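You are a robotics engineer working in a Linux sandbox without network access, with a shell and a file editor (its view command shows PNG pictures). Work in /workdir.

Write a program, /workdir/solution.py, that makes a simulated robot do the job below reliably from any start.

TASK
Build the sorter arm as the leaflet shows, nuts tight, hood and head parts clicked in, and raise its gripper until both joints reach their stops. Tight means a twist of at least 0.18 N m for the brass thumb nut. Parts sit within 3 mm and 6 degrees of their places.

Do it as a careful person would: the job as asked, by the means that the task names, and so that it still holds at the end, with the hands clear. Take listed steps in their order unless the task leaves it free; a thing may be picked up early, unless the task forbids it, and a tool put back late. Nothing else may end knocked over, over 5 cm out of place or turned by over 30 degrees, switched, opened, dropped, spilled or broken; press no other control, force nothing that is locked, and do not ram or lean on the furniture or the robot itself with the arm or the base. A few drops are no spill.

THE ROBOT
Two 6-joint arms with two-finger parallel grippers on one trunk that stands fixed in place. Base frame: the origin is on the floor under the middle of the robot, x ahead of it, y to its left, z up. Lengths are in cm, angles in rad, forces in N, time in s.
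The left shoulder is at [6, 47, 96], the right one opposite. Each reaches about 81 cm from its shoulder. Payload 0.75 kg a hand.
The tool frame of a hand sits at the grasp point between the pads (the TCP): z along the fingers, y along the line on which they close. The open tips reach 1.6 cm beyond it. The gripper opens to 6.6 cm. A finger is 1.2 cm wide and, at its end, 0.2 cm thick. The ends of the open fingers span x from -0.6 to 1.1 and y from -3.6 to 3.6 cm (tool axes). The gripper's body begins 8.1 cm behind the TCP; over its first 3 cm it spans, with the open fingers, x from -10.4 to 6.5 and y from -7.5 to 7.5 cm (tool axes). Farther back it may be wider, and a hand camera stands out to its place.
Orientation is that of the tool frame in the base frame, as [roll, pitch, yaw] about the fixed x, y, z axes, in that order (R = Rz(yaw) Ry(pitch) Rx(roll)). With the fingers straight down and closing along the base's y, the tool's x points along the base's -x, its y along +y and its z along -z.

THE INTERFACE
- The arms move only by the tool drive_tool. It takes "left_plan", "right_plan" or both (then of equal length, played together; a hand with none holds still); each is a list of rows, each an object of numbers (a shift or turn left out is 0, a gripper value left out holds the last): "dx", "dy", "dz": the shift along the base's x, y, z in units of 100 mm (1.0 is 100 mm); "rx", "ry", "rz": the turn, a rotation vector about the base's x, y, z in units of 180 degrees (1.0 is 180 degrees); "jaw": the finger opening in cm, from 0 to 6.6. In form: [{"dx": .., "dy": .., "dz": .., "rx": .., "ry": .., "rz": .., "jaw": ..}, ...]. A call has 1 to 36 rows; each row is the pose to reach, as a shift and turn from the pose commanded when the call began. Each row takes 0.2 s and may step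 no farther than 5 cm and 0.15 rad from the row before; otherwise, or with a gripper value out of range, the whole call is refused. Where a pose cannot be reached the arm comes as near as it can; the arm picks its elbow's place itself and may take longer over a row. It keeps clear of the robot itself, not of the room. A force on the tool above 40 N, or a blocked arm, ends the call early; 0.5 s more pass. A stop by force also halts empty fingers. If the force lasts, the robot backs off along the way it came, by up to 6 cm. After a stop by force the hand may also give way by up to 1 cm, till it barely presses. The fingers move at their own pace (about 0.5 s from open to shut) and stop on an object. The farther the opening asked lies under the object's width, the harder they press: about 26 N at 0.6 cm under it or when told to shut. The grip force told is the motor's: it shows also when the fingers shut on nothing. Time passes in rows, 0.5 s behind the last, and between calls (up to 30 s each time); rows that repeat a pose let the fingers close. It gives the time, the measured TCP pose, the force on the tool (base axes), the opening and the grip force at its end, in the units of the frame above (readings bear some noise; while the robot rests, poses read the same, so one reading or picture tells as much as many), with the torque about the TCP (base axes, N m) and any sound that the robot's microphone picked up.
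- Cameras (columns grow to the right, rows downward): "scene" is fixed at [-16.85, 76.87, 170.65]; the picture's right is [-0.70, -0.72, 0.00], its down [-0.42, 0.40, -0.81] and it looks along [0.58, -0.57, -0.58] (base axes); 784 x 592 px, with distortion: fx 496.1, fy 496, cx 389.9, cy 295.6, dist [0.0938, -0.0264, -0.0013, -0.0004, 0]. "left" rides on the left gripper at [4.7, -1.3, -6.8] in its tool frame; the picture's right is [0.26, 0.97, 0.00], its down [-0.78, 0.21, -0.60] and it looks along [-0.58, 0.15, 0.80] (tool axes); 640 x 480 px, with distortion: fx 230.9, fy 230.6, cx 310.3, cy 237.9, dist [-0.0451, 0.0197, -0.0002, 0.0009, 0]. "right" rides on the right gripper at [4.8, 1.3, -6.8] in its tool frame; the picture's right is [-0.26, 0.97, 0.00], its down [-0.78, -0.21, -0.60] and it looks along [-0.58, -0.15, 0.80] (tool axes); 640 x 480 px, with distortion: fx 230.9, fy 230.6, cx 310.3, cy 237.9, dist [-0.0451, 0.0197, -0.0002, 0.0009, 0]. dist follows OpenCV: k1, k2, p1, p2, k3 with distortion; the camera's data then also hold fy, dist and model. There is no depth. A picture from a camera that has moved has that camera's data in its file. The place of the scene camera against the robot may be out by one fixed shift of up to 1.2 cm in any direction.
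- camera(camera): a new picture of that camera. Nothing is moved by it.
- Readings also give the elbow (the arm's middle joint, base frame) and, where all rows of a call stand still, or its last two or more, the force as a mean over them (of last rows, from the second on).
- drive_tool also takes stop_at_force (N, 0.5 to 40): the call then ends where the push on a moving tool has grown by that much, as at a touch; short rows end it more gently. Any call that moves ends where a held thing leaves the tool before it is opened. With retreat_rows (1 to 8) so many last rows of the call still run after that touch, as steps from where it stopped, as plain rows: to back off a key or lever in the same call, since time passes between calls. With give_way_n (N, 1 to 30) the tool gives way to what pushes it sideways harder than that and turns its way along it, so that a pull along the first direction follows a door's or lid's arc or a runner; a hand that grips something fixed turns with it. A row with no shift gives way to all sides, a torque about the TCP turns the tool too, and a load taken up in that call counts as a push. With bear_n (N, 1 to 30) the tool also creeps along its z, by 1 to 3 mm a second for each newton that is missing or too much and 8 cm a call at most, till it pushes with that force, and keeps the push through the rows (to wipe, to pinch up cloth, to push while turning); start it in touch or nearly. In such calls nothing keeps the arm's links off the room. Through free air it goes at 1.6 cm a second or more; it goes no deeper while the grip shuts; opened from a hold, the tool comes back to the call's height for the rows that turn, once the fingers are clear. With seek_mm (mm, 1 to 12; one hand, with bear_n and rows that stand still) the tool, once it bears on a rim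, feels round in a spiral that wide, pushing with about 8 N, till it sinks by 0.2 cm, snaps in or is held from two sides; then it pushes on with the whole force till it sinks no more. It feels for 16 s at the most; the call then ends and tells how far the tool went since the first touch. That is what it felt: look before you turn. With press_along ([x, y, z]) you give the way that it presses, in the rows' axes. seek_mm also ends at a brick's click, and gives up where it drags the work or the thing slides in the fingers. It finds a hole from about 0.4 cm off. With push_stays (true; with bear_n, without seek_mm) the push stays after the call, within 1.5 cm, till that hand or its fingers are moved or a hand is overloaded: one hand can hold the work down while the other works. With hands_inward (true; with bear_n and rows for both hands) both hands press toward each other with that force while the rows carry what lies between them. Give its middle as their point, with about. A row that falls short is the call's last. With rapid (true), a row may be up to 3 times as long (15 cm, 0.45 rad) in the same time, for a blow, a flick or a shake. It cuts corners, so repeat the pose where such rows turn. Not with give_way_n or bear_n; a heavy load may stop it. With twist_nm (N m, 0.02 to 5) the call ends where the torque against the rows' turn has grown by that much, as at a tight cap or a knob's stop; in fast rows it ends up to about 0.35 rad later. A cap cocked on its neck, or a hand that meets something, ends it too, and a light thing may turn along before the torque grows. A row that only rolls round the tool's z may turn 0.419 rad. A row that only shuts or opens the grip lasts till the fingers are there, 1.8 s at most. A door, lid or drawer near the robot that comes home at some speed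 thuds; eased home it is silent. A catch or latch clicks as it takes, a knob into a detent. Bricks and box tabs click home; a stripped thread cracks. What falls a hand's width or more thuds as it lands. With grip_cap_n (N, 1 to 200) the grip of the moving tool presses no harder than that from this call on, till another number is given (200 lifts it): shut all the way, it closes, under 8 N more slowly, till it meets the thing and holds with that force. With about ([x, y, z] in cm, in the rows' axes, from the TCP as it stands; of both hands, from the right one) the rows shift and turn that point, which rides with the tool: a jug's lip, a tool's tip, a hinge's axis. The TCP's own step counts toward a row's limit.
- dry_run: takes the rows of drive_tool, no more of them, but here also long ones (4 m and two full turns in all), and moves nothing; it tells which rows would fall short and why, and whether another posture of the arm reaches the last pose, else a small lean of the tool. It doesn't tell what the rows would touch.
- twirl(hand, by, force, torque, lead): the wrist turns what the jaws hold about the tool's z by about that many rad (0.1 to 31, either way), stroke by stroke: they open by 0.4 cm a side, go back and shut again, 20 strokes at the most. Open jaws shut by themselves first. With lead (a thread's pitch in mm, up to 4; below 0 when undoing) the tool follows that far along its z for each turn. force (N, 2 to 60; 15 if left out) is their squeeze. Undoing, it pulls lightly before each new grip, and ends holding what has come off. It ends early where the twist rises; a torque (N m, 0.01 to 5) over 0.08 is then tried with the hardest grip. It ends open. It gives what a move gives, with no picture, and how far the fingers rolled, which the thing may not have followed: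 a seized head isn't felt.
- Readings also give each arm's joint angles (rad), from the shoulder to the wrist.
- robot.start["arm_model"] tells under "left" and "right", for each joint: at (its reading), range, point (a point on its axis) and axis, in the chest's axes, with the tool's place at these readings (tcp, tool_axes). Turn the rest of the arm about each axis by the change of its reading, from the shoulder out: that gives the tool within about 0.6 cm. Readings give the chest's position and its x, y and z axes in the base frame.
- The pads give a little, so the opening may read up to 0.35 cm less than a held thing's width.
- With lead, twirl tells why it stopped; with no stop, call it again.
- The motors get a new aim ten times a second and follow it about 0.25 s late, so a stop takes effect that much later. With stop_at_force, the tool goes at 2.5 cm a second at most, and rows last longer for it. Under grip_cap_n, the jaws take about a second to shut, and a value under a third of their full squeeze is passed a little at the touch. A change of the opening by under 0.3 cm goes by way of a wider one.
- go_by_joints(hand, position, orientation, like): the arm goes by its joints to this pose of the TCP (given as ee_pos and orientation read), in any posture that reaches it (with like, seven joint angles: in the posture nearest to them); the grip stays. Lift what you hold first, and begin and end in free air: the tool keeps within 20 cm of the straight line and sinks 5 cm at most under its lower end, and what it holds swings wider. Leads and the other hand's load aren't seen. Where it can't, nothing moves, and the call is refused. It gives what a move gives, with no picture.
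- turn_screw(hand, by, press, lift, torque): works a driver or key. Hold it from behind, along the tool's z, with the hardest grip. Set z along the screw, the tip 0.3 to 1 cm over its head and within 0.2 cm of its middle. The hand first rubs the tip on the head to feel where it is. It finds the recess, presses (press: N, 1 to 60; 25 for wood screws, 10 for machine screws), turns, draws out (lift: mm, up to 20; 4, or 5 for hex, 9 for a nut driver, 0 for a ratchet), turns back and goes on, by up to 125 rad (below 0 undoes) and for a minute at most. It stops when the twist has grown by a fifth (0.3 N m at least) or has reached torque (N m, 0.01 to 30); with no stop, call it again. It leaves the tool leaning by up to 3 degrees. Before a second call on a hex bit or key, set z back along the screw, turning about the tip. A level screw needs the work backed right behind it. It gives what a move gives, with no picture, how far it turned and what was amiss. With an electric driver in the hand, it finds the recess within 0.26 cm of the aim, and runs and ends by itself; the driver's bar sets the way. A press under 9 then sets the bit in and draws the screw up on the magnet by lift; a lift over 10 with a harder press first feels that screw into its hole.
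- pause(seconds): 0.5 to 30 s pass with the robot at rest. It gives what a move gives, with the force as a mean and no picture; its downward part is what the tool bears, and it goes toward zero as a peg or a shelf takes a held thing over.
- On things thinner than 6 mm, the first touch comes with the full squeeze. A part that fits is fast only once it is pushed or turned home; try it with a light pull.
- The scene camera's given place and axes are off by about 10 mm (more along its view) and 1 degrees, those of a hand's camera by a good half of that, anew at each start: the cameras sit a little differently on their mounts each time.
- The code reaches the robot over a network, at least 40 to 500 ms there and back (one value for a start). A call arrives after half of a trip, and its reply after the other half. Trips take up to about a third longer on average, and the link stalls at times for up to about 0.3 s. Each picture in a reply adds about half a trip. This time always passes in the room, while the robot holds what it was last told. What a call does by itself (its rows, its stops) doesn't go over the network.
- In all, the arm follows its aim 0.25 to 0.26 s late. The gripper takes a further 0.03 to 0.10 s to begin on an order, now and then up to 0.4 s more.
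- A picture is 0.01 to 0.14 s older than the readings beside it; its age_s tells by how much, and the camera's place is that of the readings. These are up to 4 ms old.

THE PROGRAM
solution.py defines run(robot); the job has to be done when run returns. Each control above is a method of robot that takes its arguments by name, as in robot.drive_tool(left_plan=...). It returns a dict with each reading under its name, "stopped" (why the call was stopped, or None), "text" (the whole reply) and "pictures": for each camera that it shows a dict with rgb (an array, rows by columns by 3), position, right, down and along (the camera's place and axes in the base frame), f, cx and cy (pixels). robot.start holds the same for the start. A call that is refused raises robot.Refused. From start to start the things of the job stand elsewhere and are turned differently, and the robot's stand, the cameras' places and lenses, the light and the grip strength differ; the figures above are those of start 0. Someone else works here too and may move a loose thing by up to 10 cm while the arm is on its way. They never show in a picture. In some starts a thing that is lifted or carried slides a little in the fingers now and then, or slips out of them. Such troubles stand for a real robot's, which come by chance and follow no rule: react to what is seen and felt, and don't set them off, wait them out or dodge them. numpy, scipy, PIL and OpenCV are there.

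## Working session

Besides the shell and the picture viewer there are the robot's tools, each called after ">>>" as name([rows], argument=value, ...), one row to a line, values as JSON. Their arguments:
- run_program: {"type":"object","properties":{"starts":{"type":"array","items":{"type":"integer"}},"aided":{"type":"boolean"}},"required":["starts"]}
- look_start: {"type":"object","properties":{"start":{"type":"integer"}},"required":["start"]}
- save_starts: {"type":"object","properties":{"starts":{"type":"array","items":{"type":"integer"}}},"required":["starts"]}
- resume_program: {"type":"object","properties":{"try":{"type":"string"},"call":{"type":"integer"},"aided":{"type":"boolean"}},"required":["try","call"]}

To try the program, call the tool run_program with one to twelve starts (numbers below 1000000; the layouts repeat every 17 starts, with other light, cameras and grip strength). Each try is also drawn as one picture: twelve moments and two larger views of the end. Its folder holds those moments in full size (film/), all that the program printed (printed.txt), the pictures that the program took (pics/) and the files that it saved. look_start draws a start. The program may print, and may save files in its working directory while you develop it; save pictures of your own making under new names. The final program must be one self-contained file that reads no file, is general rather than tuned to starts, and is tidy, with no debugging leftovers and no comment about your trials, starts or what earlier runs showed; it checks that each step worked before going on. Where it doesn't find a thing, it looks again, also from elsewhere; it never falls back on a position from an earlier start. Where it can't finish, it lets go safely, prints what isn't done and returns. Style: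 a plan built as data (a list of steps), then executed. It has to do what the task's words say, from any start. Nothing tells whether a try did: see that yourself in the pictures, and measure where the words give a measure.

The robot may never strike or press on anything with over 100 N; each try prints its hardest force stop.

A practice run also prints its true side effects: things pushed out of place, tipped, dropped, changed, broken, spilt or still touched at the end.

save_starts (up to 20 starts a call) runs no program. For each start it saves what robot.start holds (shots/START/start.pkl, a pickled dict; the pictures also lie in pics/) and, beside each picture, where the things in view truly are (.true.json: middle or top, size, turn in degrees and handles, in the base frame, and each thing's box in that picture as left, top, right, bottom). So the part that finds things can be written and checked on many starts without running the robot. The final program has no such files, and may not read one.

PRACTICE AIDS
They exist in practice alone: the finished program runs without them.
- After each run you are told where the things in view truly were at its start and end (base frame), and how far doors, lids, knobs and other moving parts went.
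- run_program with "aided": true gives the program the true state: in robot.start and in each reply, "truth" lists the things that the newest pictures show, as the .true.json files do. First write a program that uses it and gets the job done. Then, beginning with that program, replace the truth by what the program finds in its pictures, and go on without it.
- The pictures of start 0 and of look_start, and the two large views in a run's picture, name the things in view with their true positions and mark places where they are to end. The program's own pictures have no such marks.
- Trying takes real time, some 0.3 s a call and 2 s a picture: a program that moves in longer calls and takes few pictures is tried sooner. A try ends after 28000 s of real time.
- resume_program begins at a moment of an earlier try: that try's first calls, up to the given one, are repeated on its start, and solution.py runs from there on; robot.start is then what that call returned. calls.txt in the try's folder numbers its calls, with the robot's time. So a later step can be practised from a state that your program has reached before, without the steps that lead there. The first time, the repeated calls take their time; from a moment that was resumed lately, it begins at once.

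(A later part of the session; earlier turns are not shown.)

```bash
cd /workdir && cat src/f_world.py src/g_plan.py
```

```text
# ---------------------------------------------------------------- what is on the desk

@dataclass(eq=False)
class Thing:
    solid: Solid
    frame: np.ndarray
    kind: Kind = None
    seated: bool = False


def clearance(solid, frame, things, within=2.5):
    return min([within] + [gap_between(solid, inv(thing.frame) @ frame, thing.solid, within) for thing in things])


class View:
    """A hand camera's picture, with the arm's readings at that moment."""

    def __init__(self, arm, data, tint):
        self.arm, self.angles, self.gap = arm, arm.angles, round(arm.gap, 2)
        self.picture = Picture(data, tint)

    @property
    def eye(self):
        return self.arm.tool_at(self.angles) @ self.arm.mount

    def blockers(self, things=()):
        into = inv(self.eye)
        return [(fingers(self.gap), inv(self.arm.mount))] + [(thing.solid, into @ thing.frame) for thing in things]

    def onto(self, pixels, height):
        """Where the pixels' rays meet a level plane."""
        eye = self.eye
        rays = self.picture.rays(pixels) @ eye[:3, :3].T
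        return eye[:3, 3] + rays * ((height - eye[2, 3]) / np.minimum(rays[:, 2:], -1e-3))


def fit_mount(view):
    """The camera's place on the hand, from the outline of the fingers."""
    mount = view.arm.mount
    fits = [Fit(view.picture, fingers(view.gap), inv(shifted(mount, (x, 0, z))), inv(mount), [0.6] * 3 + [0.005] * 3,
                search=36, reaches=(12, 10, 8, 5, 3)) for x in (-0.4, 0.4) for z in (-0.7, 0, 0.7)]
    return max(fits, key=lambda fit: fit.score)


def base_guesses(view, count=8):
    """Places on the desk at which the base's orange pieces would best cover the picture's orange."""
    orange = cv2.GaussianBlur(view.picture.looks(ORANGE), (0, 0), 5)
    orange = np.minimum(orange, 0.3) - 0.5 * np.minimum(cv2.GaussianBlur(orange, (0, 0), 18), 0.3)
    marks = np.array([middle for middle, material in zip(BASE.middles, BASE.materials) if material == ORANGE])
    marks = np.r_[marks, rectangle((PAD_X - 2, PAD_X + 2), (FRONT_Y - 1, FRONT_Y + 1), 1.9)]
    places = np.array([(x, y, DESK) for x in np.arange(25, 66, 1.2) for y in np.arange(-25, 32, 1.2)])
    into, found = inv(view.eye), []
    for yaw in np.arange(0, 360, 6) * DEG:
        points = apply(into, (places[:, None] + marks @ rot_z(yaw).T).reshape(-1, 3))
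        pixels = view.picture.pixels(ideal_of(points)).reshape(len(places), -1, 2)
        scores = (sample(orange, pixels) * view.picture.shows(points).reshape(len(places), -1)).sum(1)
        found += [(scores[k], pose(places[k], rot_z(yaw))) for k in np.argsort(-scores)[:12]]
    guesses = []
    for _, frame in sorted(found, key=lambda item: -item[0]):
        if all(norm(difference(frame, other) * (1, 1, 1, 0, 0, 12)) > 2.4 for other in guesses):
            guesses.append(frame)
            if len(guesses) == count:
                break
    return guesses


def blobs(view, colour, blockers):
    """Middle (px) and area (px) of each patch of that colour which the known things don't explain."""
    look = cv2.GaussianBlur(view.picture.looks(colour), (0, 0), 1.0)
    mask = cv2.morphologyEx((look > 0.5).astype(np.uint8), cv2.MORPH_OPEN, np.ones((3, 3), np.uint8))
    rows, columns = np.nonzero(mask[::2, ::2])
    if len(rows):
        known = np.zeros(mask[::2, ::2].shape, np.uint8)
        known[rows, columns] = cast_all(blockers, view.picture.rays(2 * np.c_[columns, rows]))[2] >= 0
        mask[cv2.dilate(cv2.resize(known, mask.shape[::-1], interpolation=cv2.INTER_NEAREST), np.ones((7, 7), np.uint8)) > 0] = 0
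    mask = cv2.morphologyEx(mask, cv2.MORPH_CLOSE, np.ones((5, 5), np.uint8))
    _, _, stats, middles = cv2.connectedComponentsWithStats(mask)
    return [(middle, stat[4]) for middle, stat in zip(middles[1:], stats[1:]) if stat[4] >= 20]


def fit_loose(view, kind, frame, blockers, spread, search=0, reaches=(4, 3, 2)):
    """Fits a part that lies about; spread is along and about the desk's axes. Gives the fit and the part's pose."""
    eye = view.eye
    hinge = inv(eye) @ pose(apply(frame, kind.core))
    distance = norm(hinge[:3, 3])
    fit = Fit(view.picture, kind.solid, inv(eye) @ frame, hinge, spread, blockers, search, reaches, min(3.0, max(1.5, 45 / distance)))
    return fit, eye @ fit.frame


def turn_fits(view, kind, pixel, floor, blockers, keep=3):
    """The best fits of a part that stands upright on the floor behind that pixel, turned in any way."""
    eye, trials = view.eye, []
    place = view.onto(pixel, floor + kind.core[2])[0]
    distance = norm(place - eye[:3, 3])
    search = int(min(24, 300 / distance))
    for yaw in np.arange(0, 360 / kind.folds, 15) * DEG:
        frame = pose(place, rot_z(yaw)) @ pose(-kind.core)
        outline = Outline(view.picture, kind.solid, inv(eye) @ frame, blockers, 110 / distance)
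        if np.count_nonzero(outline.telling) > 8:
            trials.append((outline.best_shift(view.picture, inv(eye) @ frame, search)[1], frame))
    trials.sort(key=lambda trial: -trial[0])
    return [fit_loose(view, kind, frame, blockers, [2, 2, 0.4, 0.04, 0.04, 0.3], search, (4, 3, 3, 2)) for _, frame in trials[:keep]]


class Bench:
    """The robot's arms and all that is known about the things in front of them."""

    def __init__(self, robot):
        self.robot = robot
        self.arms = [Arm(robot, 'left'), Arm(robot, 'right')]
        self.calibration = Calibration(self.arms)
        self.tints = {}
        self.base = Thing(BASE, self.calibration.base())
        self.parts, self.views = [], []

    @property
    def desk(self):
        return self.calibration.base()[2, 3]

    def look(self, arm):
        data = self.robot.camera(camera=arm.side)['pictures'][arm.side]
        view = View(arm, data, self.tints.get(arm.side))
        self.tints[arm.side] = view.picture.tint
        if arm.held:
            arm.held.frame = arm.tool @ arm.in_hand
        return view

    def move_base(self, frame):
        carried = frame @ inv(self.base.frame)
        for thing in [self.base] + [part for part in self.parts if part.seated]:
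            thing.frame = carried @ thing.frame

    def accept_base(self, view, fit):
        sighted = self.calibration.update(view.arm, view.angles, fit)
        self.move_base(view.eye @ sighted)

    def search_base(self, view):
        """Looks for the base anywhere in the picture."""
        fits = []
        for frame in base_guesses(view):
            guess = inv(view.eye) @ frame
            fits.append(Fit(view.picture, BASE, guess, guess, [2, 2, 2, 0.08, 0.08, 0.1], view.blockers(),
                            search=10, reaches=(10, 8, 6, 5, 4, 3, 2)))
        fit = max(fits, key=lambda each: each.found)
        if fit.score < 0.4 or fit.found < 50:
            return None
        self.calibration.restart_base(view.eye @ fit.frame)
        self.accept_base(view, fit)
        return fit

    def sight_base(self, view):
        """Fits the base near its known place and refines the calibration."""
        guess = inv(view.eye) @ self.calibration.base()
        blockers = view.blockers([part for part in self.parts if part.seated or part is view.arm.held])
        fits = []
        for search, reaches in ((0, (6, 4, 3, 2)), (21, (10, 8, 6, 4, 3, 2)), (39, (12, 10, 8, 6, 4, 3, 2))):
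            fits.append(Fit(view.picture, BASE, guess, inv(view.arm.mount), [0.8] * 3 + [0.04] * 3, blockers, search, reaches))
            if fits[-1].score > 0.6:
                break
        fit = max(fits, key=lambda each: each.found)
        if fit.score < 0.4 or fit.found < 30:
            return None
        self.accept_base(view, fit)
        return fit

    def near(self, view, place, radius, things):
        """The things that may hide something at that place."""
        eye = view.eye[:3, 3]
        line = np.linspace(eye, place, 12)
        return [thing for thing in things if thing.solid.distance(apply(inv(thing.frame), line), radius + 2).min() < radius + 2]

    def spots(self, views, colour, known):
        """Patches of a colour within the working area, grouped by place: lists of (area, view, pixel)."""
        groups = []
        for view in views:
            for pixel, area in blobs(view, colour, view.blockers(known)):
                place = view.onto(pixel, self.desk + 1.8)[0]
                ahead, aside = np.abs(place - self.base.frame[:3, 3])[:2]
                size = area * (norm(place - view.eye[:3, 3]) / view.picture.focal) ** 2
                if ahead < 21 and aside < 70 and 0.8 < size < 70:
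                    group = next((group for middle, group in groups if norm(middle - place) < 2.0), None)
                    if group is None:
                        groups.append((place, group := []))
                    group.append((area, view, pixel))
        return [(place, sorted(group, key=lambda spot: -spot[0])) for place, group in groups]

    def weigh(self, views, kind, frame, known):
        """How well a part at that pose agrees with all the views, and the pose refined by them."""
        merits, weights, steps = [0.3], [25.0], [np.zeros(6)]
        for view in views:
            core = apply(frame, kind.core)
            if view.picture.shows(apply(inv(view.eye), core[None]))[0] and norm(core - view.eye[:3, 3]) < 48:
                blockers = view.blockers(self.near(view, core, kind.radius, known))
                fit, found = fit_loose(view, kind, frame, blockers, [0.3, 0.3, 0.3, 0.04, 0.04, 0.05], 4, (3, 2))
                merits.append(fit.merit)
                weights.append(fit.count)
                steps.append(difference(found, frame))
        step = np.average(steps, axis=0, weights=np.array(weights) * np.array(merits) ** 3)
        return np.average(merits, weights=weights), nudged(frame, step)

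    def candidates(self, views, kinds, known):
        """Each way to read a patch in the views as one of these kinds of part: (merit, part), the best first."""
        found = []
        for colour in {kind.colour for kind in kinds}:
            for place, group in self.spots(views, colour, known):
                for kind in (kind for kind in kinds if kind.colour == colour):
                    fits = [each for _, view, pixel in group[:2] for each in turn_fits(
                        view, kind, pixel, self.desk + 0.4, view.blockers(self.near(view, place, kind.radius, known)))]
                    tried = []
                    for fit, frame in sorted(fits, key=lambda each: -each[0].merit)[:4]:
                        if fit.merit > 0.35 and all(norm(difference(frame, other) * (1, 1, 1, 3, 3, 3)) > 0.7 for other in tried):
                            tried.append(frame)
                            merit, frame = self.weigh(views, kind, frame, known)
                            found.append((merit, Thing(kind.solid, frame, kind)))
        return sorted(found, key=lambda each: -each[0])

    def take_stock(self, views):
        """Adds the parts that the views show and that aren't known yet."""
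        def wanted(kind):
            return sum(part.kind is kind for part in self.parts) < kind.number
        kinds = [kind for kind in KINDS.values() if wanted(kind)]
        for merit, part in self.candidates(views, kinds, [self.base] + self.parts):
            if merit > 0.4 and wanted(part.kind) and clearance(part.solid, part.frame, self.parts) > -0.15:
                self.parts.append(part)


# ---------------------------------------------------------------- choosing grasps and ways

BACKDROP = Solid([slab(PLAIN, [(18, 0), (40, 0), (40, 28), (35, 28)], 1, (-24, 24))])
HOVER, PICK_HOVER, RELAY_COST = 1.5, 4.0, 3.0
RESTS = [(PAD_X, FRONT_Y), (11.76, FRONT_Y), (TURRET_X, ARM_Y - 5.25)] + [(x, y) for x in (2, 5, 8, 16) for y in (5.2, 6.6)]


@dataclass(frozen=True, eq=False)
class Grasp:
    """The tool's pose in the part's frame."""
    tool: np.ndarray
    width: float
    cost: float

    @property
    def wide(self):
        return min(self.width + 1.3, WIDE_OPEN)

    @property
    def loose(self):
        return min(self.width + 0.6, WIDE_OPEN)


@functools.lru_cache(maxsize=None)
def grasps_of(kind):
    """Each grip with the hand leaning about its closing line. A lean with the camera on top gives the better view."""
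    grasps = []
    for grip in kind.grips:
        leans = [lean for lean in (0, 3, 6, 10, 15, 20, 25, 30, 35, 40, 45) if lean <= grip.lean]
        for yaw, flip, spot, lean in itertools.product(grip.yaws, (-90, 90), grip.spots, leans + [-a for a in leans[1:]]):
            axes = rot_z((yaw + flip) * DEG) @ DOWN @ rot_y(lean * DEG)
            tip = spot + 0.3 * axes[:, 2] * (1, 1, 0) + UP * abs(axes[2, 0]) * (0.6 if lean > 0 else 1.0)
            cost = grip.cost + 0.1 * grip.spots.index(spot) + abs(lean) / (60 if lean > 0 else 30) + (lean / 45) ** 2
            grasps.append(Grasp(pose(tip - TIP * axes[:, 2], axes), grip.width, cost))
    return sorted(grasps, key=lambda grasp: grasp.cost)


class Room:
    """The obstacles, apart from one part that is being handled."""

    def __init__(self, bench, but=None):
        self.desk = bench.desk
        self.things = [bench.base, Thing(BACKDROP, pose(bench.base.frame[:3, 3]))] + [part for part in bench.parts if part is not but]

    def finger_room(self, tool, gap):
        return clearance(padded_fingers(gap), tool, self.things)

    def body_room(self, arm, angles):
        tool, joints = arm.tool_at(angles), arm.chain.links(angles)[1]
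        forearm = np.linspace(joints[2], joints[3], 16)
        return min(clearance(HAND_BODY, tool, self.things), apply(tool, HAND_BODY.corners)[:, 2].min() - self.desk - 2,
                   *(thing.solid.distance(apply(inv(thing.frame), forearm), 7).min() - 4 for thing in self.things))

    def cost(self, arm, tool, gap, rise, finger_margin):
        """How awkward it is to come down on that pose from rise above it (infinite: it can't be done)."""
        tools = [raised(tool, height) for height in (0, rise / 2, rise)]
        postures = [arm.angles_for(each) for each in tools]
        if any(angles is None for angles in postures):
            return math.inf
        body = finger = math.inf
        for each, angles in zip(tools, postures):
            body = min(body, self.body_room(arm, angles))
            finger = min(finger, self.finger_room(each, gap)) if body > 0.4 else 0
            if body < 0.4 or finger < finger_margin:
                return math.inf
        limits = np.minimum(postures[0] - JOINT_LOW, JOINT_HIGH - postures[0])[[3, 4, 5]].min()
        return float(2 * ramp(body, 1.6, 0.4) + ramp(finger, finger_margin + 0.3, finger_margin)
                     + ramp(arm.chain.stretch(tool), 57.5, 60.2) + 2 * ramp(limits, 0.25, 0))

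    def way_is_free(self, arm, path, gap, margin):
        for first, second in zip(path, path[1:]):
            step = difference(arm.tool_at(second), arm.tool_at(first))
            count = int((norm(step[:3]) + 15 * np.abs(second - first).max()) / 2.5) + 1
            for angles in np.linspace(first, second, count + 1)[1:]:
                tool = arm.tool_at(angles)
                spare = min(self.body_room(arm, angles), self.finger_room(tool, gap), apply(tool, (0, 0, TIP))[2] - self.desk - 1.5)
                if arm.held:
                    frame = tool @ arm.in_hand
                    lowest = apply(frame, arm.held.solid.corners)[:, 2].min()
                    spare = min(spare, clearance(arm.held.solid, frame, self.things), lowest - self.desk - 1)
                ends = min(norm(tool[:3, 3] - arm.tool_at(end)[:3, 3]) for end in (path[0], path[-1]))
                if spare < min(margin, 0.35 * ends):
                    return False
        return True

    def way(self, arm, goal):
        """Joint angles that lead to the goal: straight there, or by way of points above both ends."""
        start, gap = arm.aim, round(arm.gap, 1)
        for margin in (2.0, 1.2, 0.6):
            if self.way_is_free(arm, [start, goal], gap, margin):
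                return [goal]
            for height, back in ((8, 0), (14, 0), (8, 8), (19, 0), (14, 8), (24, 0), (24, 8), (30, 4)):
                vias = [aloft(arm, arm.tool_at(end), self.desk + height, back) for end in (start, goal)]
                if all(via is not None for via in vias) and self.way_is_free(arm, [start, *vias, goal], gap, margin):
                    return [*vias, goal]
        raise Trouble(f'no free way for the {arm.side} arm')


def aloft(arm, tool, height, back=0.0):
    """Joint angles for the tool at that height or higher, drawn toward the shoulder by back or as far as its reach asks."""
    tool = raised(tool, max(0.0, height - tool[2, 3]))
    inward = unit((arm.chain.shoulder - tool[:3, 3]) * (1, 1, 0))
    for distance in np.arange(back, 40, 0.5):
        angles = arm.angles_for(shifted(tool, distance * inward))
        if angles is not None:
            return angles
    return None


def turns_of(kind, frame):
    """The poses in which the part is the same as in this one."""
    return [frame @ pose(axes=rot_z(2 * math.pi * k / kind.folds)) for k in range(kind.folds)]


def canted(kind, grasp, angle):
    """The part tipped across the closing line, as little raised as keeps its lowest edge on the seat."""
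    frame = pose(axes=rot(np.cross(grasp.tool[:3, 1], UP) * angle * DEG))
    return raised(frame, -apply(frame, kind.solid.corners)[:, 2].min()) if angle else frame


@dataclass(frozen=True)
class Landing:
    """A way to put a part into its seat; cant is the part's pose relative to the seat as it is let go."""
    cost: float
    arm: Arm
    grasp: Grasp
    cant: np.ndarray


def landings(bench, room, seat, arms, grasps):
    """The ways to put a part into its seat, the best first; tipped ones only where the hand has no room otherwise."""
    frame, found = bench.base.frame @ seat.frame, []
    for angles in ((0,), (4, -4), (7, -7), (10, -10)):
        for arm, grasp, angle in itertools.product(arms, grasps, angles):
            cant = canted(KINDS[seat.kind], grasp, angle)
            cost = room.cost(arm, frame @ cant @ grasp.tool, grasp.loose, seat.entry + HOVER, 0.05)
            if cost < math.inf:
                found.append(Landing(grasp.cost + cost + 0.3 * abs(angle), arm, grasp, cant))
        if any(landing.cost < 3.2 for landing in found):
            break
    return sorted(found, key=lambda landing: landing.cost)


def pick_cost(room, arm, kind, frame, grasp):
    """The cost of picking a part up with that grasp, and the part's pose to go by."""
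    options = []
    for turn in turns_of(kind, frame):
        tool = turn @ grasp.tool
        angles = arm.angles_for(tool)
        if angles is not None:
            options.append((0.15 * abs(angles[5]) + 0.5 * ramp(arm.chain.stretch(tool), 50, 60), turn))
    best = math.inf, None
    for cost, turn in sorted(options, key=lambda option: option[0]):
        if cost < best[0]:
            best = min(best, (cost + room.cost(arm, turn @ grasp.tool, grasp.wide, PICK_HOVER, 0.15), turn), key=lambda option: option[0])
    return best


@dataclass(frozen=True)
class Leg:
    """One pick: the arm, the grasp, the part's pose to go by, and where to set it down if it is to be gripped anew."""
    cost: float
    arm: Arm
    grasp: Grasp
    frame: np.ndarray
    rest: np.ndarray = None


NO_LEG = Leg(math.inf, None, None, None)


def direct_leg(room, kind, frame, options, limit=math.inf):
    best = NO_LEG
    for landing in options:
        if landing.cost < min(best.cost, limit):
            cost, turn = pick_cost(room, landing.arm, kind, frame, landing.grasp)
            best = min(best, Leg(landing.cost + cost, landing.arm, landing.grasp, turn), key=lambda leg: leg.cost)
    return best


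def resting_poses(bench, room, kind):
    """Poses in which a part stands safely on something flat on the base."""
    bottom = kind.solid.corners[kind.solid.corners[:, 2] < kind.solid.low[2] + 0.2]
    feet = np.r_[rectangle(*np.array([bottom.min(0), bottom.max(0)]).T[:2] * 0.9, 12), [(0, 0, 12)]]
    for (x, y), yaw in itertools.product(RESTS, np.arange(0, 360 / kind.folds, 30) * DEG):
        frame = bench.base.frame @ pose((x, y, 0), rot_z(yaw))
        things = [(thing.solid, inv(frame) @ thing.frame) for thing in room.things]
        heights = np.array([12 - cast_all([(solid, shifted(at, -foot)) for solid, at in things], -UP[None])[0][0] for foot in feet])
        if np.isfinite(heights).all() and np.ptp(heights) < 0.05:
            frame = raised(frame, heights.min())
            if clearance(kind.solid, raised(frame, 0.35), room.things) > 0.3:
                yield frame


def relay_leg(bench, room, part, options):
    """The best pick from which the part can be set down on the base, to go on to its seat from there."""
    picks = []
    for grasp, arm in itertools.product(grasps_of(part.kind), bench.arms):
        if len(picks) < 16:
            cost, turn = pick_cost(room, arm, part.kind, part.frame, grasp)
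            if cost < math.inf:
                picks.append(Leg(grasp.cost + cost, arm, grasp, turn))
    picks.sort(key=lambda pick: pick.cost)
    best = NO_LEG
    for rest in resting_poses(bench, room, part.kind) if picks else ():
        onward = direct_leg(room, part.kind, rest, options, best.cost - picks[0].cost).cost
        for pick in picks:
            if onward + pick.cost < best.cost - 0.2:
                cost, turn = pick_cost(room, pick.arm, part.kind, rest, pick.grasp)
                best = min(best, Leg(onward + pick.cost + cost, pick.arm, pick.grasp, pick.frame, turn), key=lambda leg: leg.cost)
    return best


def plan_leg(bench, part, seat):
    room = Room(bench, part)
    options = landings(bench, room, seat, bench.arms, grasps_of(part.kind))
    if not options:
        raise Trouble('no hand reaches its place')
    leg = direct_leg(room, part.kind, part.frame, options)
    if leg.cost > options[0].cost + RELAY_COST:
        relay = relay_leg(bench, room, part, options[:12])
        leg = relay if relay.cost + RELAY_COST / 2 < leg.cost else leg
    if leg is NO_LEG:
        raise Trouble('no hand can take it')
    return leg
```

```bash
cd /workdir && cat dev/lib.py dev/log.py dev/e7.py dev/t9.py dev/t6.py dev/mklay.py dev/t3.py
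```

```text
import sys,pickle,glob,time,json
sys.path.insert(0,'/workdir/dev')
def _load(*names):
    for n in names:
        f=glob.glob(f'/workdir/src/{n}_*.py')[0]
        exec(compile(open(f).read(),f,'exec'),globals())
import os
_load(*[n for n in os.environ.get('MODS','abcdefgh') if glob.glob(f'/workdir/src/{n}_*.py')])
from rd import read_log, rgb as withrgb
from sheet import sheet
from plot import panel, grid
np.set_printoptions(precision=2,suppress=True,linewidth=200)
def campose(p):
    u,_,vt=np.linalg.svd(np.array([p['right'],p['down'],p['along']],float).T); return pose(p['position'],u@vt)
def toolpose(r,side): return pose(r[side+'_ee_pos'],Rotation.from_euler('xyz',r[side+'_orientation']).as_matrix())
def overlay(pic,items,k=3,crop=None,pad=25,size=None,raw=None,turn=True):
    """items: (points in the camera frame, colours)"""
    im=np.clip(pic.rgb if raw is None else raw,0,255).astype('u1')
    px=[pic.pixels(ideal_of(p)) for p,c in items]
    if crop is None: crop=(0,0,640,480)
    elif isinstance(crop,str):
        a=px[0] if len(px[0]) else np.array([[320,200]]); lo=a.min(0)-pad;hi=a.max(0)+pad
        if size: m=(lo+hi)/2;h=(hi-lo).max()/2;lo=m-h;hi=m+h
        crop=(*lo,*hi)
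    if size: k=size/(crop[2]-crop[0])
    M=np.array([[k,0,-k*crop[0]],[0,k,-k*crop[1]]],float)
    im=cv2.warpAffine(im,M,(int(round((crop[2]-crop[0])*k)),int(round((crop[3]-crop[1])*k))),flags=cv2.INTER_CUBIC)
    for a,(p,c) in zip(px,items):
        c=np.broadcast_to(c,(len(a),3))
        for q,cc in zip(a,c): cv2.circle(im,(int((q[0]-crop[0])*k*16),int((q[1]-crop[1])*k*16)),int(16*(1.0 if k<3 else 1.3)),tuple(int(v) for v in cc),-1,cv2.LINE_AA,4)
    return im[::-1,::-1].copy() if turn else im
def fitdots(f):
    if not hasattr(f,'agree') or len(f.agree)!=len(f.outline.points): return (np.zeros((0,3)),(0,0,0))
    return (apply(f.frame,f.outline.points),np.where((f.agree>0.2)[:,None],(0,255,0),np.where((f.outline.telling>0)[:,None],(255,0,255),(0,200,255))))
def label(im,t):
    for i,s in enumerate(t.split('\n')):
        cv2.putText(im,s,(3,13+14*i),0,0.45,(0,0,0),3);cv2.putText(im,s,(3,13+14*i),0,0.45,(255,255,0),1)
    return im
def bundle(make,par,free,views,iters=6,reaches=None,psig=0.5,verbose=True):
    """views: dicts pic, frame (solid in the camera), others(callable or list), sig; fits the free parameters and all the frames"""
    names=list(free); p0=np.array([par[n] for n in names])
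    for it in range(iters):
        reach=(reaches or [4,4,3,3,2,2,2,2,2,2])[it]
        S=Solid(make(par)); dC=[]
        for n in names:
            q=dict(par);q[n]+=1e-3; dC.append((np.concatenate([np.r_[p[1],p[2]] for p in make(q)])-S.corners)/1e-3)
        dC=np.array(dC); K=len(names); A=np.eye(K)/psig**2; b=(p0-np.array([par[n] for n in names]))/psig**2; back=[]; rs=[]
        for v in views:
            pic=v['pic']; o=Outline(pic,S,v['frame'],v.get('others',()),2.5)
            if len(o.points)<10: back.append(None); continue
            off,q=o.measure(pic,v['frame'],reach)
            if 'mask' in v: q=q*v['mask'](o)
            P=apply(v['frame'],o.points); al=(ideal_of(P)*o.normal).sum(1); rate=np.c_[o.normal,-al]*(pic.focal/P[:,2:])
            c=P.mean(0); Jv=np.c_[rate,np.cross(P-c,rate)]; e=S.edges[o.edge]
            dP=dC[:,e[:,0]]*(1-o.share)[:,None]+dC[:,e[:,1]]*o.share[:,None]
            Jp=np.einsum('knj,nj->nk',dP,rate@v['frame'][:3,:3])
            w=q/(1+(off/(0.4*reach))**2)**2; rs.append(off[q>0.3])
            H=(Jv.T*w)@Jv+np.diag(1/np.array(v.get('sig',[1,1,1,.1,.1,.1]))**2); B=(Jv.T*w)@Jp; g=(Jv.T*w)@off; Hi=np.linalg.inv(H)
            A+=(Jp.T*w)@Jp-B.T@Hi@B; b+=(Jp.T*w)@off-B.T@Hi@g; back.append((Hi,B,g,c))
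        d=np.linalg.solve(A,b)
        for n,x in zip(names,d): par[n]+=x
        for v,k in zip(views,back):
            if k is None: continue
            s=k[0]@(k[2]-k[1]@d); v['frame']=nudged(pose(k[3]),s)@pose(-k[3])@v['frame']
        if verbose: print('it',it,'median |r|',np.median(abs(np.concatenate(rs))).round(3),len(np.concatenate(rs)))
    sd=np.sqrt(np.diag(np.linalg.inv(A)))
    print('  '.join(f'{n}={par[n]:.2f}'+(f'(~{s:.2f})' if s>0.03 else '') for n,s in zip(names,sd)))
    return par
def joints(r,side): return np.array(r[side+'_joint angles'])[[0,1,3,4,5,6]]
def chain(side): return Chain([6,47 if side=='left' else -47,96],-1 if side=='left' else 1)
def truebase(r):
    b=[t for t in r['truth'] if t['name']=='sorter arm base'][0]
    return pose([*b['centre'][:2],75],rot_z(b['yaw']*DEG))
def shots_of(L):
    """yields (entry, side, picture data, last readings)"""
    last=None
    for e in L:
        if 'left_finger_gap' in e['r']: last=e['r']
        if e['name']=='camera':
            s=e['kw']['camera']; yield e,s,withrgb(e['r']['pictures'][s]),last
NAMES={'large servo':'large servo','servo strap':'strap','turret servo':'turret servo','servo board':'servo board','battery pack':'battery','brass thumb nut':'thumb nut','board hood':'hood','wrist servo':'wrist servo','wrist camera':'wrist camera','claw gripper':'claw'}
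CENTRE={'large servo':(0,.35,1.25),'strap':(0,0,.3),'thumb nut':(0,0,.7),'turret servo':(0,0,3),'wrist servo':(0,0,1.6),'servo board':(0,0,.8),'battery':(0,0,1),'hood':(0,0,1.5),'wrist camera':(.3,0,2.2),'claw':(2.3,0,1.1)}
def truth_parts(things):
    return [(NAMES[t['name']],pose(t['centre'],rot_z(t['yaw']*DEG))@pose(-np.array(CENTRE[NAMES[t['name']]])),t.get('tilt',0)) for t in things if t['name'] in NAMES]
def layout(n):
    lay=pickle.load(open('/workdir/dev/layouts.pkl','rb'))
    if n%17 in lay: return lay[n%17]
    out=[]
    for c in ('scene','left','right'):
        for t in json.load(open(f'/workdir/shots/{n%17}/pics/000_{c}.true.json'))['things']:
            if not any(u['name']==t['name'] and norm(np.subtract(u['centre'],t['centre']))<0.5 for u in out): out.append(t)
    return out
class Replay:
    def __init__(s,L): s.start=L[0]['r']; s.next=None
    def camera(s,camera): return s.next
def replay_survey(run):
    L=read_log(run); R=Replay(L); b=Bench(R); views=[]; known=False
    for e in L[1:]:
        if e['name']!='camera':
            for a in b.arms: a.take(e['r'])
            continue
        s=e['kw']['camera']; a=b.arms[s=='right']; withrgb(e['r']['pictures'][s]); R.next=e['r']; v=b.look(a)
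        if e['tag']=='first':
            a.mount=inv(fit_mount(v).frame); f=(known and b.sight_base(v)) or b.search_base(v); known=known or bool(f)
        else: f=b.sight_base(v)
        v.fit=f; views.append(v)
    return b,views


import pickle as _pk, time as _time, os as _os
class Logged:
    """dev wrapper: records every call"""
    def __init__(s,robot):
        s._r=robot; s.start=robot.start; s.Refused=robot.Refused; s.n=0; s.tag=''
        s.f=open('log.pkl','wb'); s._put('start',{},robot.start,0)
    def _put(s,name,kw,r,dt):
        d={k:v for k,v in r.items() if k!='pictures'}
        if r.get('pictures'):
            d['pictures']={c:{**{k:v for k,v in p.items() if k!='rgb'},'png':cv2.imencode('.png',p['rgb'])[1]} for c,p in r['pictures'].items()}
        _pk.dump(dict(n=s.n,name=name,kw=kw,r=d,dt=dt,tag=s.tag),s.f); s.f.flush()
    def __getattr__(s,name):
        fn=getattr(s._r,name)
        def call(**kw):
            t=_time.time(); s.n+=1
            r=fn(**kw); s._put(name,kw,r,_time.time()-t); s.reply=r; return r
        return call


def stance(arm, place, heading, lean):
    tool = pose(place, rot_z(heading * DEG) @ rot_y(-lean * DEG) @ DOWN)
    for _ in range(40):
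        angles = arm.angles_for(tool)
        if angles is not None and arm.chain.stretch(tool) < 59:
            return angles
        tool = shifted(tool, unit((arm.chain.shoulder - tool[:3, 3]) * (1, 1, 0)))
    raise Trouble('no stance')

def run(robot):
    robot = Logged(robot)
    b = Bench(robot)
    for a in b.arms:
        a.follow([stance(a, (26, 20 * a.sign + 3, 105), 0, 15)], jaw=6.6)
    known = False
    for a in b.arms:
        robot.tag = 'first'
        v = b.look(a); m = fit_mount(v); a.mount = inv(m.frame)
        f = (known and b.sight_base(v)) or b.search_base(v)
        known = known or bool(f)
        print(a.side[0], f'm {m.score:.2f}', f and f'{f.score:.2f}', end=' ')
    for a in b.arms:
        for dx, dy, heading, lean in ((-11, 26, 0, 12), (-1, 44, -90, 0), (-11, 47, 0, 12), (-1, 24, 90, 0)):
            robot.tag = 'survey'
            x, y = b.base.frame[:2, 3]
            a.follow([stance(a, (x + dx, y + dy * a.sign, 100), heading * a.sign, lean)])
            v = b.look(a); f = b.sight_base(v)
            print(f and f'{f.score:.2f}', end=' ')
    print()
from t6 import *
ORDER=[TURRET_POCKET,BATTERY_BAY]+SEATS[2:]
for n in map(int,sys.argv[1:]):
    b=bench_of(n); t0=time.time(); print(n,end=' ')
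    for seat in ORDER:
        k=KINDS[seat.kind]; P=[p for p in b.parts if p.kind is k and not p.seated]; s=seat.kind[:2]+seat.kind[-2:]
        if not P: print(s,'absent',end=' | '); continue
        p=P[0]
        try:
            for i in range(3):
                t=time.time(); l=plan_leg(b,p,seat); s+=f' {l.arm.side[0]}{describe(l.grasp)}={l.cost:.1f}'+(f'[{time.time()-t:.0f}s]' if time.time()-t>4 else '')
                if l.rest is None: break
                p.frame=l.rest; r=inv(b.base.frame)@l.rest; s+=f'>({r[0,3]:.0f},{r[1,3]:.0f})'
        except Trouble as e: s+=' FAIL '+str(e)
        print(s,end=' | '); p.frame=b.base.frame@seat.frame; p.seated=True
    print(f'{time.time()-t0:.0f}s')
from lib import *
class Fake:
    def __init__(s,start): s.start=start
def bench_of(n):
    b=Bench(Fake(pickle.load(open(f'/workdir/shots/{n}/start.pkl','rb')))); T=layout(n)
    t=[t for t in T if t['name']=='sorter arm base'][0]; b.base.frame=pose([*t['centre'][:2],75],rot_z(t['yaw']*DEG))
    b.parts=[Thing(KINDS[k].solid,f,KINDS[k]) for k,f,_ in truth_parts(T)]
    return b
SEATS=[BATTERY_BAY,TURRET_POCKET,*CRADLES,*STRAP_POSTS,*STUDS,BOARD_PINS,HOOD_PAD,*HEAD_POCKETS]
def describe(g):
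    z=g.tool[:3,2]; x=g.tool[:3,0]; return f'{math.degrees(math.atan2(x[1],x[0])):.0f}/{math.degrees(math.asin(x[2])):.0f}'
if __name__=='__main__':
  for n in map(int,sys.argv[1:]):
    b=bench_of(n); b.parts=[]; t0=time.time(); print(n,b.base.frame[:2,3],end=' ')
    for seat in SEATS:
        k=KINDS[seat.kind]; o=[(l.cost,l.arm,l.grasp,l.cant) for l in landings(b,Room(b),seat,b.arms,grasps_of(k))]
        print(seat.kind[:2]+seat.kind[-2:],*[next((f'{a.side[0]}{describe(g)}c{tilt_of(ca)/DEG:.0f}x{g.tool[0,3]:.1f}={c:.1f}' for c,a,g,ca in o if a is arm),'-') for arm in b.arms],end=' | ')
        b.parts.append(Thing(k.solid,b.base.frame@seat.frame,k,True))
    print(f'{time.time()-t0:.0f}s')
from lib import *
try: lay=pickle.load(open('layouts.pkl','rb'))
except: lay={}
for d in sorted(glob.glob('../runs/009_*')+glob.glob('../runs/010_*')):
    n=int(d.split('start')[1])%17; out=[]
    for e in read_log(d.split('/')[-1]):
        for t in e['r'].get('truth',[]):
            if not any(u['name']==t['name'] and norm(np.subtract(u['centre'],t['centre']))<1.5 for u in out): out.append(t)
    lay[n]=out; print(n,len(out),end='; ')
pickle.dump(lay,open('layouts.pkl','wb'))
from lib import *
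def yawerr(a,b,k):
    p=360/k.folds; return (math.degrees(yaw_of(a)-yaw_of(b))+p/2)%p-p/2
for n in map(int,sys.argv[2:]):
    b,views=replay_survey(f'{sys.argv[1]}_start{n}'); t0=time.time()
    C=b.candidates(views,list(KINDS.values()),[b.base]); T=truth_parts(layout(n)); print(n,f'{time.time()-t0:.0f}s',len(C),end=': ')
    used=set()
    for name,fr,tilt in T:
        k=KINDS[name]; c=apply(fr,k.core)
        here=[(i,m,p) for i,(m,p) in enumerate(C) if norm((apply(p.frame,p.kind.core)-c)[:2])<2.5]; used|={i for i,_,_ in here}
        ok=[(m,p) for i,m,p in here if p.kind is k and abs(yawerr(p.frame,fr,k))<20 and norm((apply(p.frame,k.core)-c)[:2])<1.5]
        bad=[(m,p) for i,m,p in here if not any(p is q for _,q in ok)]
        s=f'{name[:2]+name[-2:]} '+(f'{ok[0][0]*100:.0f}' if ok else 'MISS')
        if bad and (not ok or bad[0][0]>ok[0][0]-0.1): s+=f'(!{bad[0][1].kind.name[:2]+bad[0][1].kind.name[-2:]} {bad[0][0]*100:.0f} {yawerr(bad[0][1].frame,fr,k):.0f})'
        print(s,end=', ')
    print('FALSE',[(p.kind.name,round(float(m),2),np.round(p.frame[:2,3]).tolist()) for i,(m,p) in enumerate(C) if i not in used][:3])
```

View /workdir/start0/pics/000_scene.png

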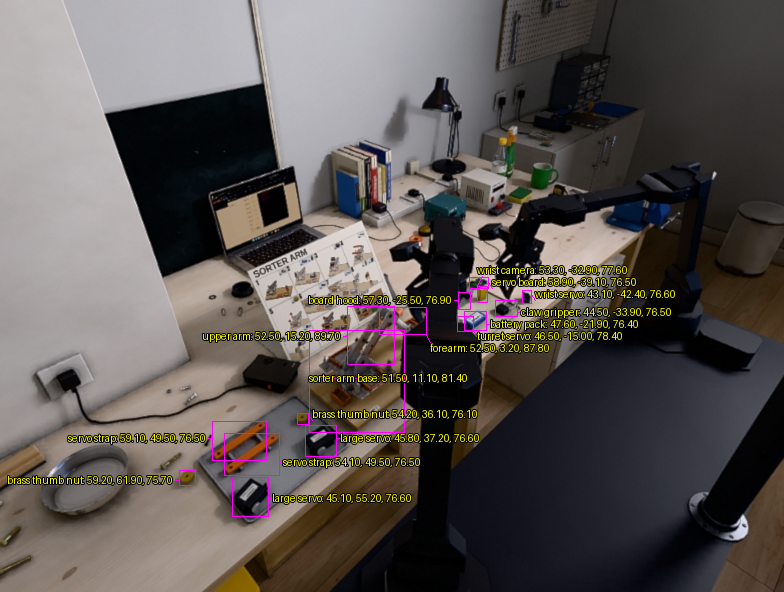

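```bash
cd /workdir && ls -t v | head -80; cat dev/rd.py dev/sheet.py; ls runs/009_start17 runs/009_start17/pics | head -50; cat runs/009_start17/printed.txt | head -30
```

```text
o2.txt
o1.txt
a.png
b.png
c.png
sc1.png
sc0.png
import pickle, cv2, numpy as np
def read_log(run,pics=True):
    out=[]
    with open(f'/workdir/runs/{run}/log.pkl','rb') as f:
        while True:
            try: e=pickle.load(f)
            except (EOFError,pickle.UnpicklingError): break
            out.append(e)
    return out
def rgb(p):
    if 'rgb' not in p: p['rgb']=cv2.imdecode(p['png'],cv2.IMREAD_COLOR)
    return p
import sys
from PIL import Image, ImageDraw
def sheet(files,out,cols=2,scale=1.5,rot=True,crop=None):
    ims=[]
    for f in files:
        i=Image.open(f).convert('RGB') if isinstance(f,str) else Image.fromarray(f)
        if crop: i=i.crop(crop)
        if rot: i=i.rotate(180)
        i=i.resize((int(i.width*scale),int(i.height*scale)),Image.LANCZOS)
        if isinstance(f,str): ImageDraw.Draw(i).text((3,3),f.split('/')[-1],fill=(255,255,0))
        ims.append(i)
    w=max(i.width for i in ims);h=max(i.height for i in ims)
    W=Image.new('RGB',(w*cols,h*((len(ims)+cols-1)//cols)))
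    for j,i in enumerate(ims): W.paste(i,((j%cols)*w,(j//cols)*h))
    W.save(out)
if __name__=='__main__':
    sheet(sys.argv[4:],sys.argv[1],int(sys.argv[2]),float(sys.argv[3]))
runs/009_start17:
calls.txt
film
film.png
log.pkl
pics
printed.txt
solution.py

runs/009_start17/pics:
000_left.json
000_left.png
000_right.json
000_right.png
000_scene.json
000_scene.png
003_left.json
003_left.png
004_right.json
004_right.png
007_left.json
007_left.png
010_left.json
010_left.png
012_left.json
012_left.png
015_left.json
015_left.png
017_right.json
017_right.png
020_right.json
020_right.png
022_right.json
022_right.png
025_right.json
025_right.png
l m 0.78 0.80 r m 0.77 0.63 0.83 0.53 0.63 0.72 0.80 0.66 0.63 0.76 
```

```bash
cd /workdir && ls runs/005_start16/pics runs/006_start16/pics runs/004_start16/pics | tr '\n' ' '; cat dev/leaf.py; python dev/sheet.py v/a.png 2 1.2 runs/009_start17/pics/003_left.png runs/009_start17/pics/007_left.png runs/009_start17/pics/017_right.png runs/009_start17/pics/020_right.png
```

```text
runs/004_start16/pics: 000_left.json 000_left.png 000_right.json 000_right.png 000_scene.json 000_scene.png 005_left.json 005_left.png 007_left.json 007_left.png 009_left.json 009_left.png 012_left.json 012_left.png 014_left.json 014_left.png 016_left.json 016_left.png 023_right.json 023_right.png 025_right.json 025_right.png 028_right.json 028_right.png 030_right.json 030_right.png 032_right.json 032_right.png 035_right.json 035_right.png  runs/005_start16/pics: 000_left.json 000_left.png 000_right.json 000_right.png 000_scene.json 000_scene.png 003_left.json 003_left.png 006_left.json 006_left.png 008_left.json 008_left.png 011_left.json 011_left.png 013_left.json 013_left.png 015_left.json 015_left.png 018_left.json 018_left.png 020_left.json 020_left.png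 022_left.json 022_left.png 026_left.json 026_left.png 029_left.json 029_left.png 033_right.json 033_right.png 035_right.json 035_right.png 037_right.json 037_right.png 040_right.json 040_right.png 042_right.json 042_right.png 044_right.json 044_right.png 048_right.json 048_right.png 050_right.json 050_right.png 053_right.json 053_right.png 055_right.json 055_right.png  runs/006_start16/pics: 000_left.json 000_left.png 000_right.json 000_right.png 000_scene.json 000_scene.png 005_left.json 005_left.png 007_left.json 007_left.png 010_left.json 010_left.png 012_left.json 012_left.png 015_left.json 015_left.png 017_left.json 017_left.png 019_left.json 019_left.png 022_left.json 022_left.png 024_left.json 024_left.png 027_left.json 027_left.png 030_left.json 030_left.png 032_left.json 032_left.png 035_left.json 035_left.png 037_left.json 037_left.png 040_left.json 040_left.png 044_right.json 044_right.png 046_right.json 046_right.png 049_right.json 049_right.png 051_right.json 051_right.png 054_right.json 054_right.png 056_right.json 056_right.png 058_right.json 058_right.png 061_right.json 061_right.png 063_right.json 063_right.png 066_right.json 066_right.png 068_right.json 068_right.png 070_right.json 070_right.png 073_right.json 073_right.png 075_right.json 075_right.png 078_right.json 078_right.png 080_right.json 080_right.png 082_right.json 082_right.png 085_right.json 085_right.png 087_right.json 087_right.png 090_right.json 090_right.png 092_right.json 092_right.png 094_right.json 094_right.png 097_right.json 097_right.png 099_right.json 099_right.png 101_right.json 101_right.png 104_right.json 104_right.png 106_right.json 106_right.png 108_right.json 108_right.png 111_right.json 111_right.png 113_right.json 113_right.png 116_right.json 116_right.png 118_right.json 118_right.png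 120_right.json 120_right.png 123_right.json 123_right.png 125_right.json 125_right.png from geo import *
import glob
from sheet import sheet
up=np.array([0.535,0,0.845])
fs=sorted(glob.glob('../runs/004_start16/l_*.pkl'))
out=[]
for v in (21.5,13,4.5):
  for y in (18.5,9,-0.5,-10):
    d=pickle.load(open(f'../runs/004_start16/l_{v}_{y}.pkl','rb'))
    c=Cam(list(d['pictures'].values())[0])
    a,b=np.meshgrid(np.linspace(8,-8,640),np.linspace(6,-6,480))
    P=np.array([56,y,75.])+up*(v+b.reshape(-1,1))+np.array([0,1,0])*a.reshape(-1,1)
    uv=c.proj(P).reshape(480,640,2).astype('f4')
    out.append(cv2.remap(c.rgb,uv[...,0],uv[...,1],cv2.INTER_CUBIC))
sheet(out[:4],'../v/a.png',2,1.5,False)
sheet(out[4:8],'../v/b.png',2,1.5,False)
sheet(out[8:],'../v/c.png',2,1.5,False)
```

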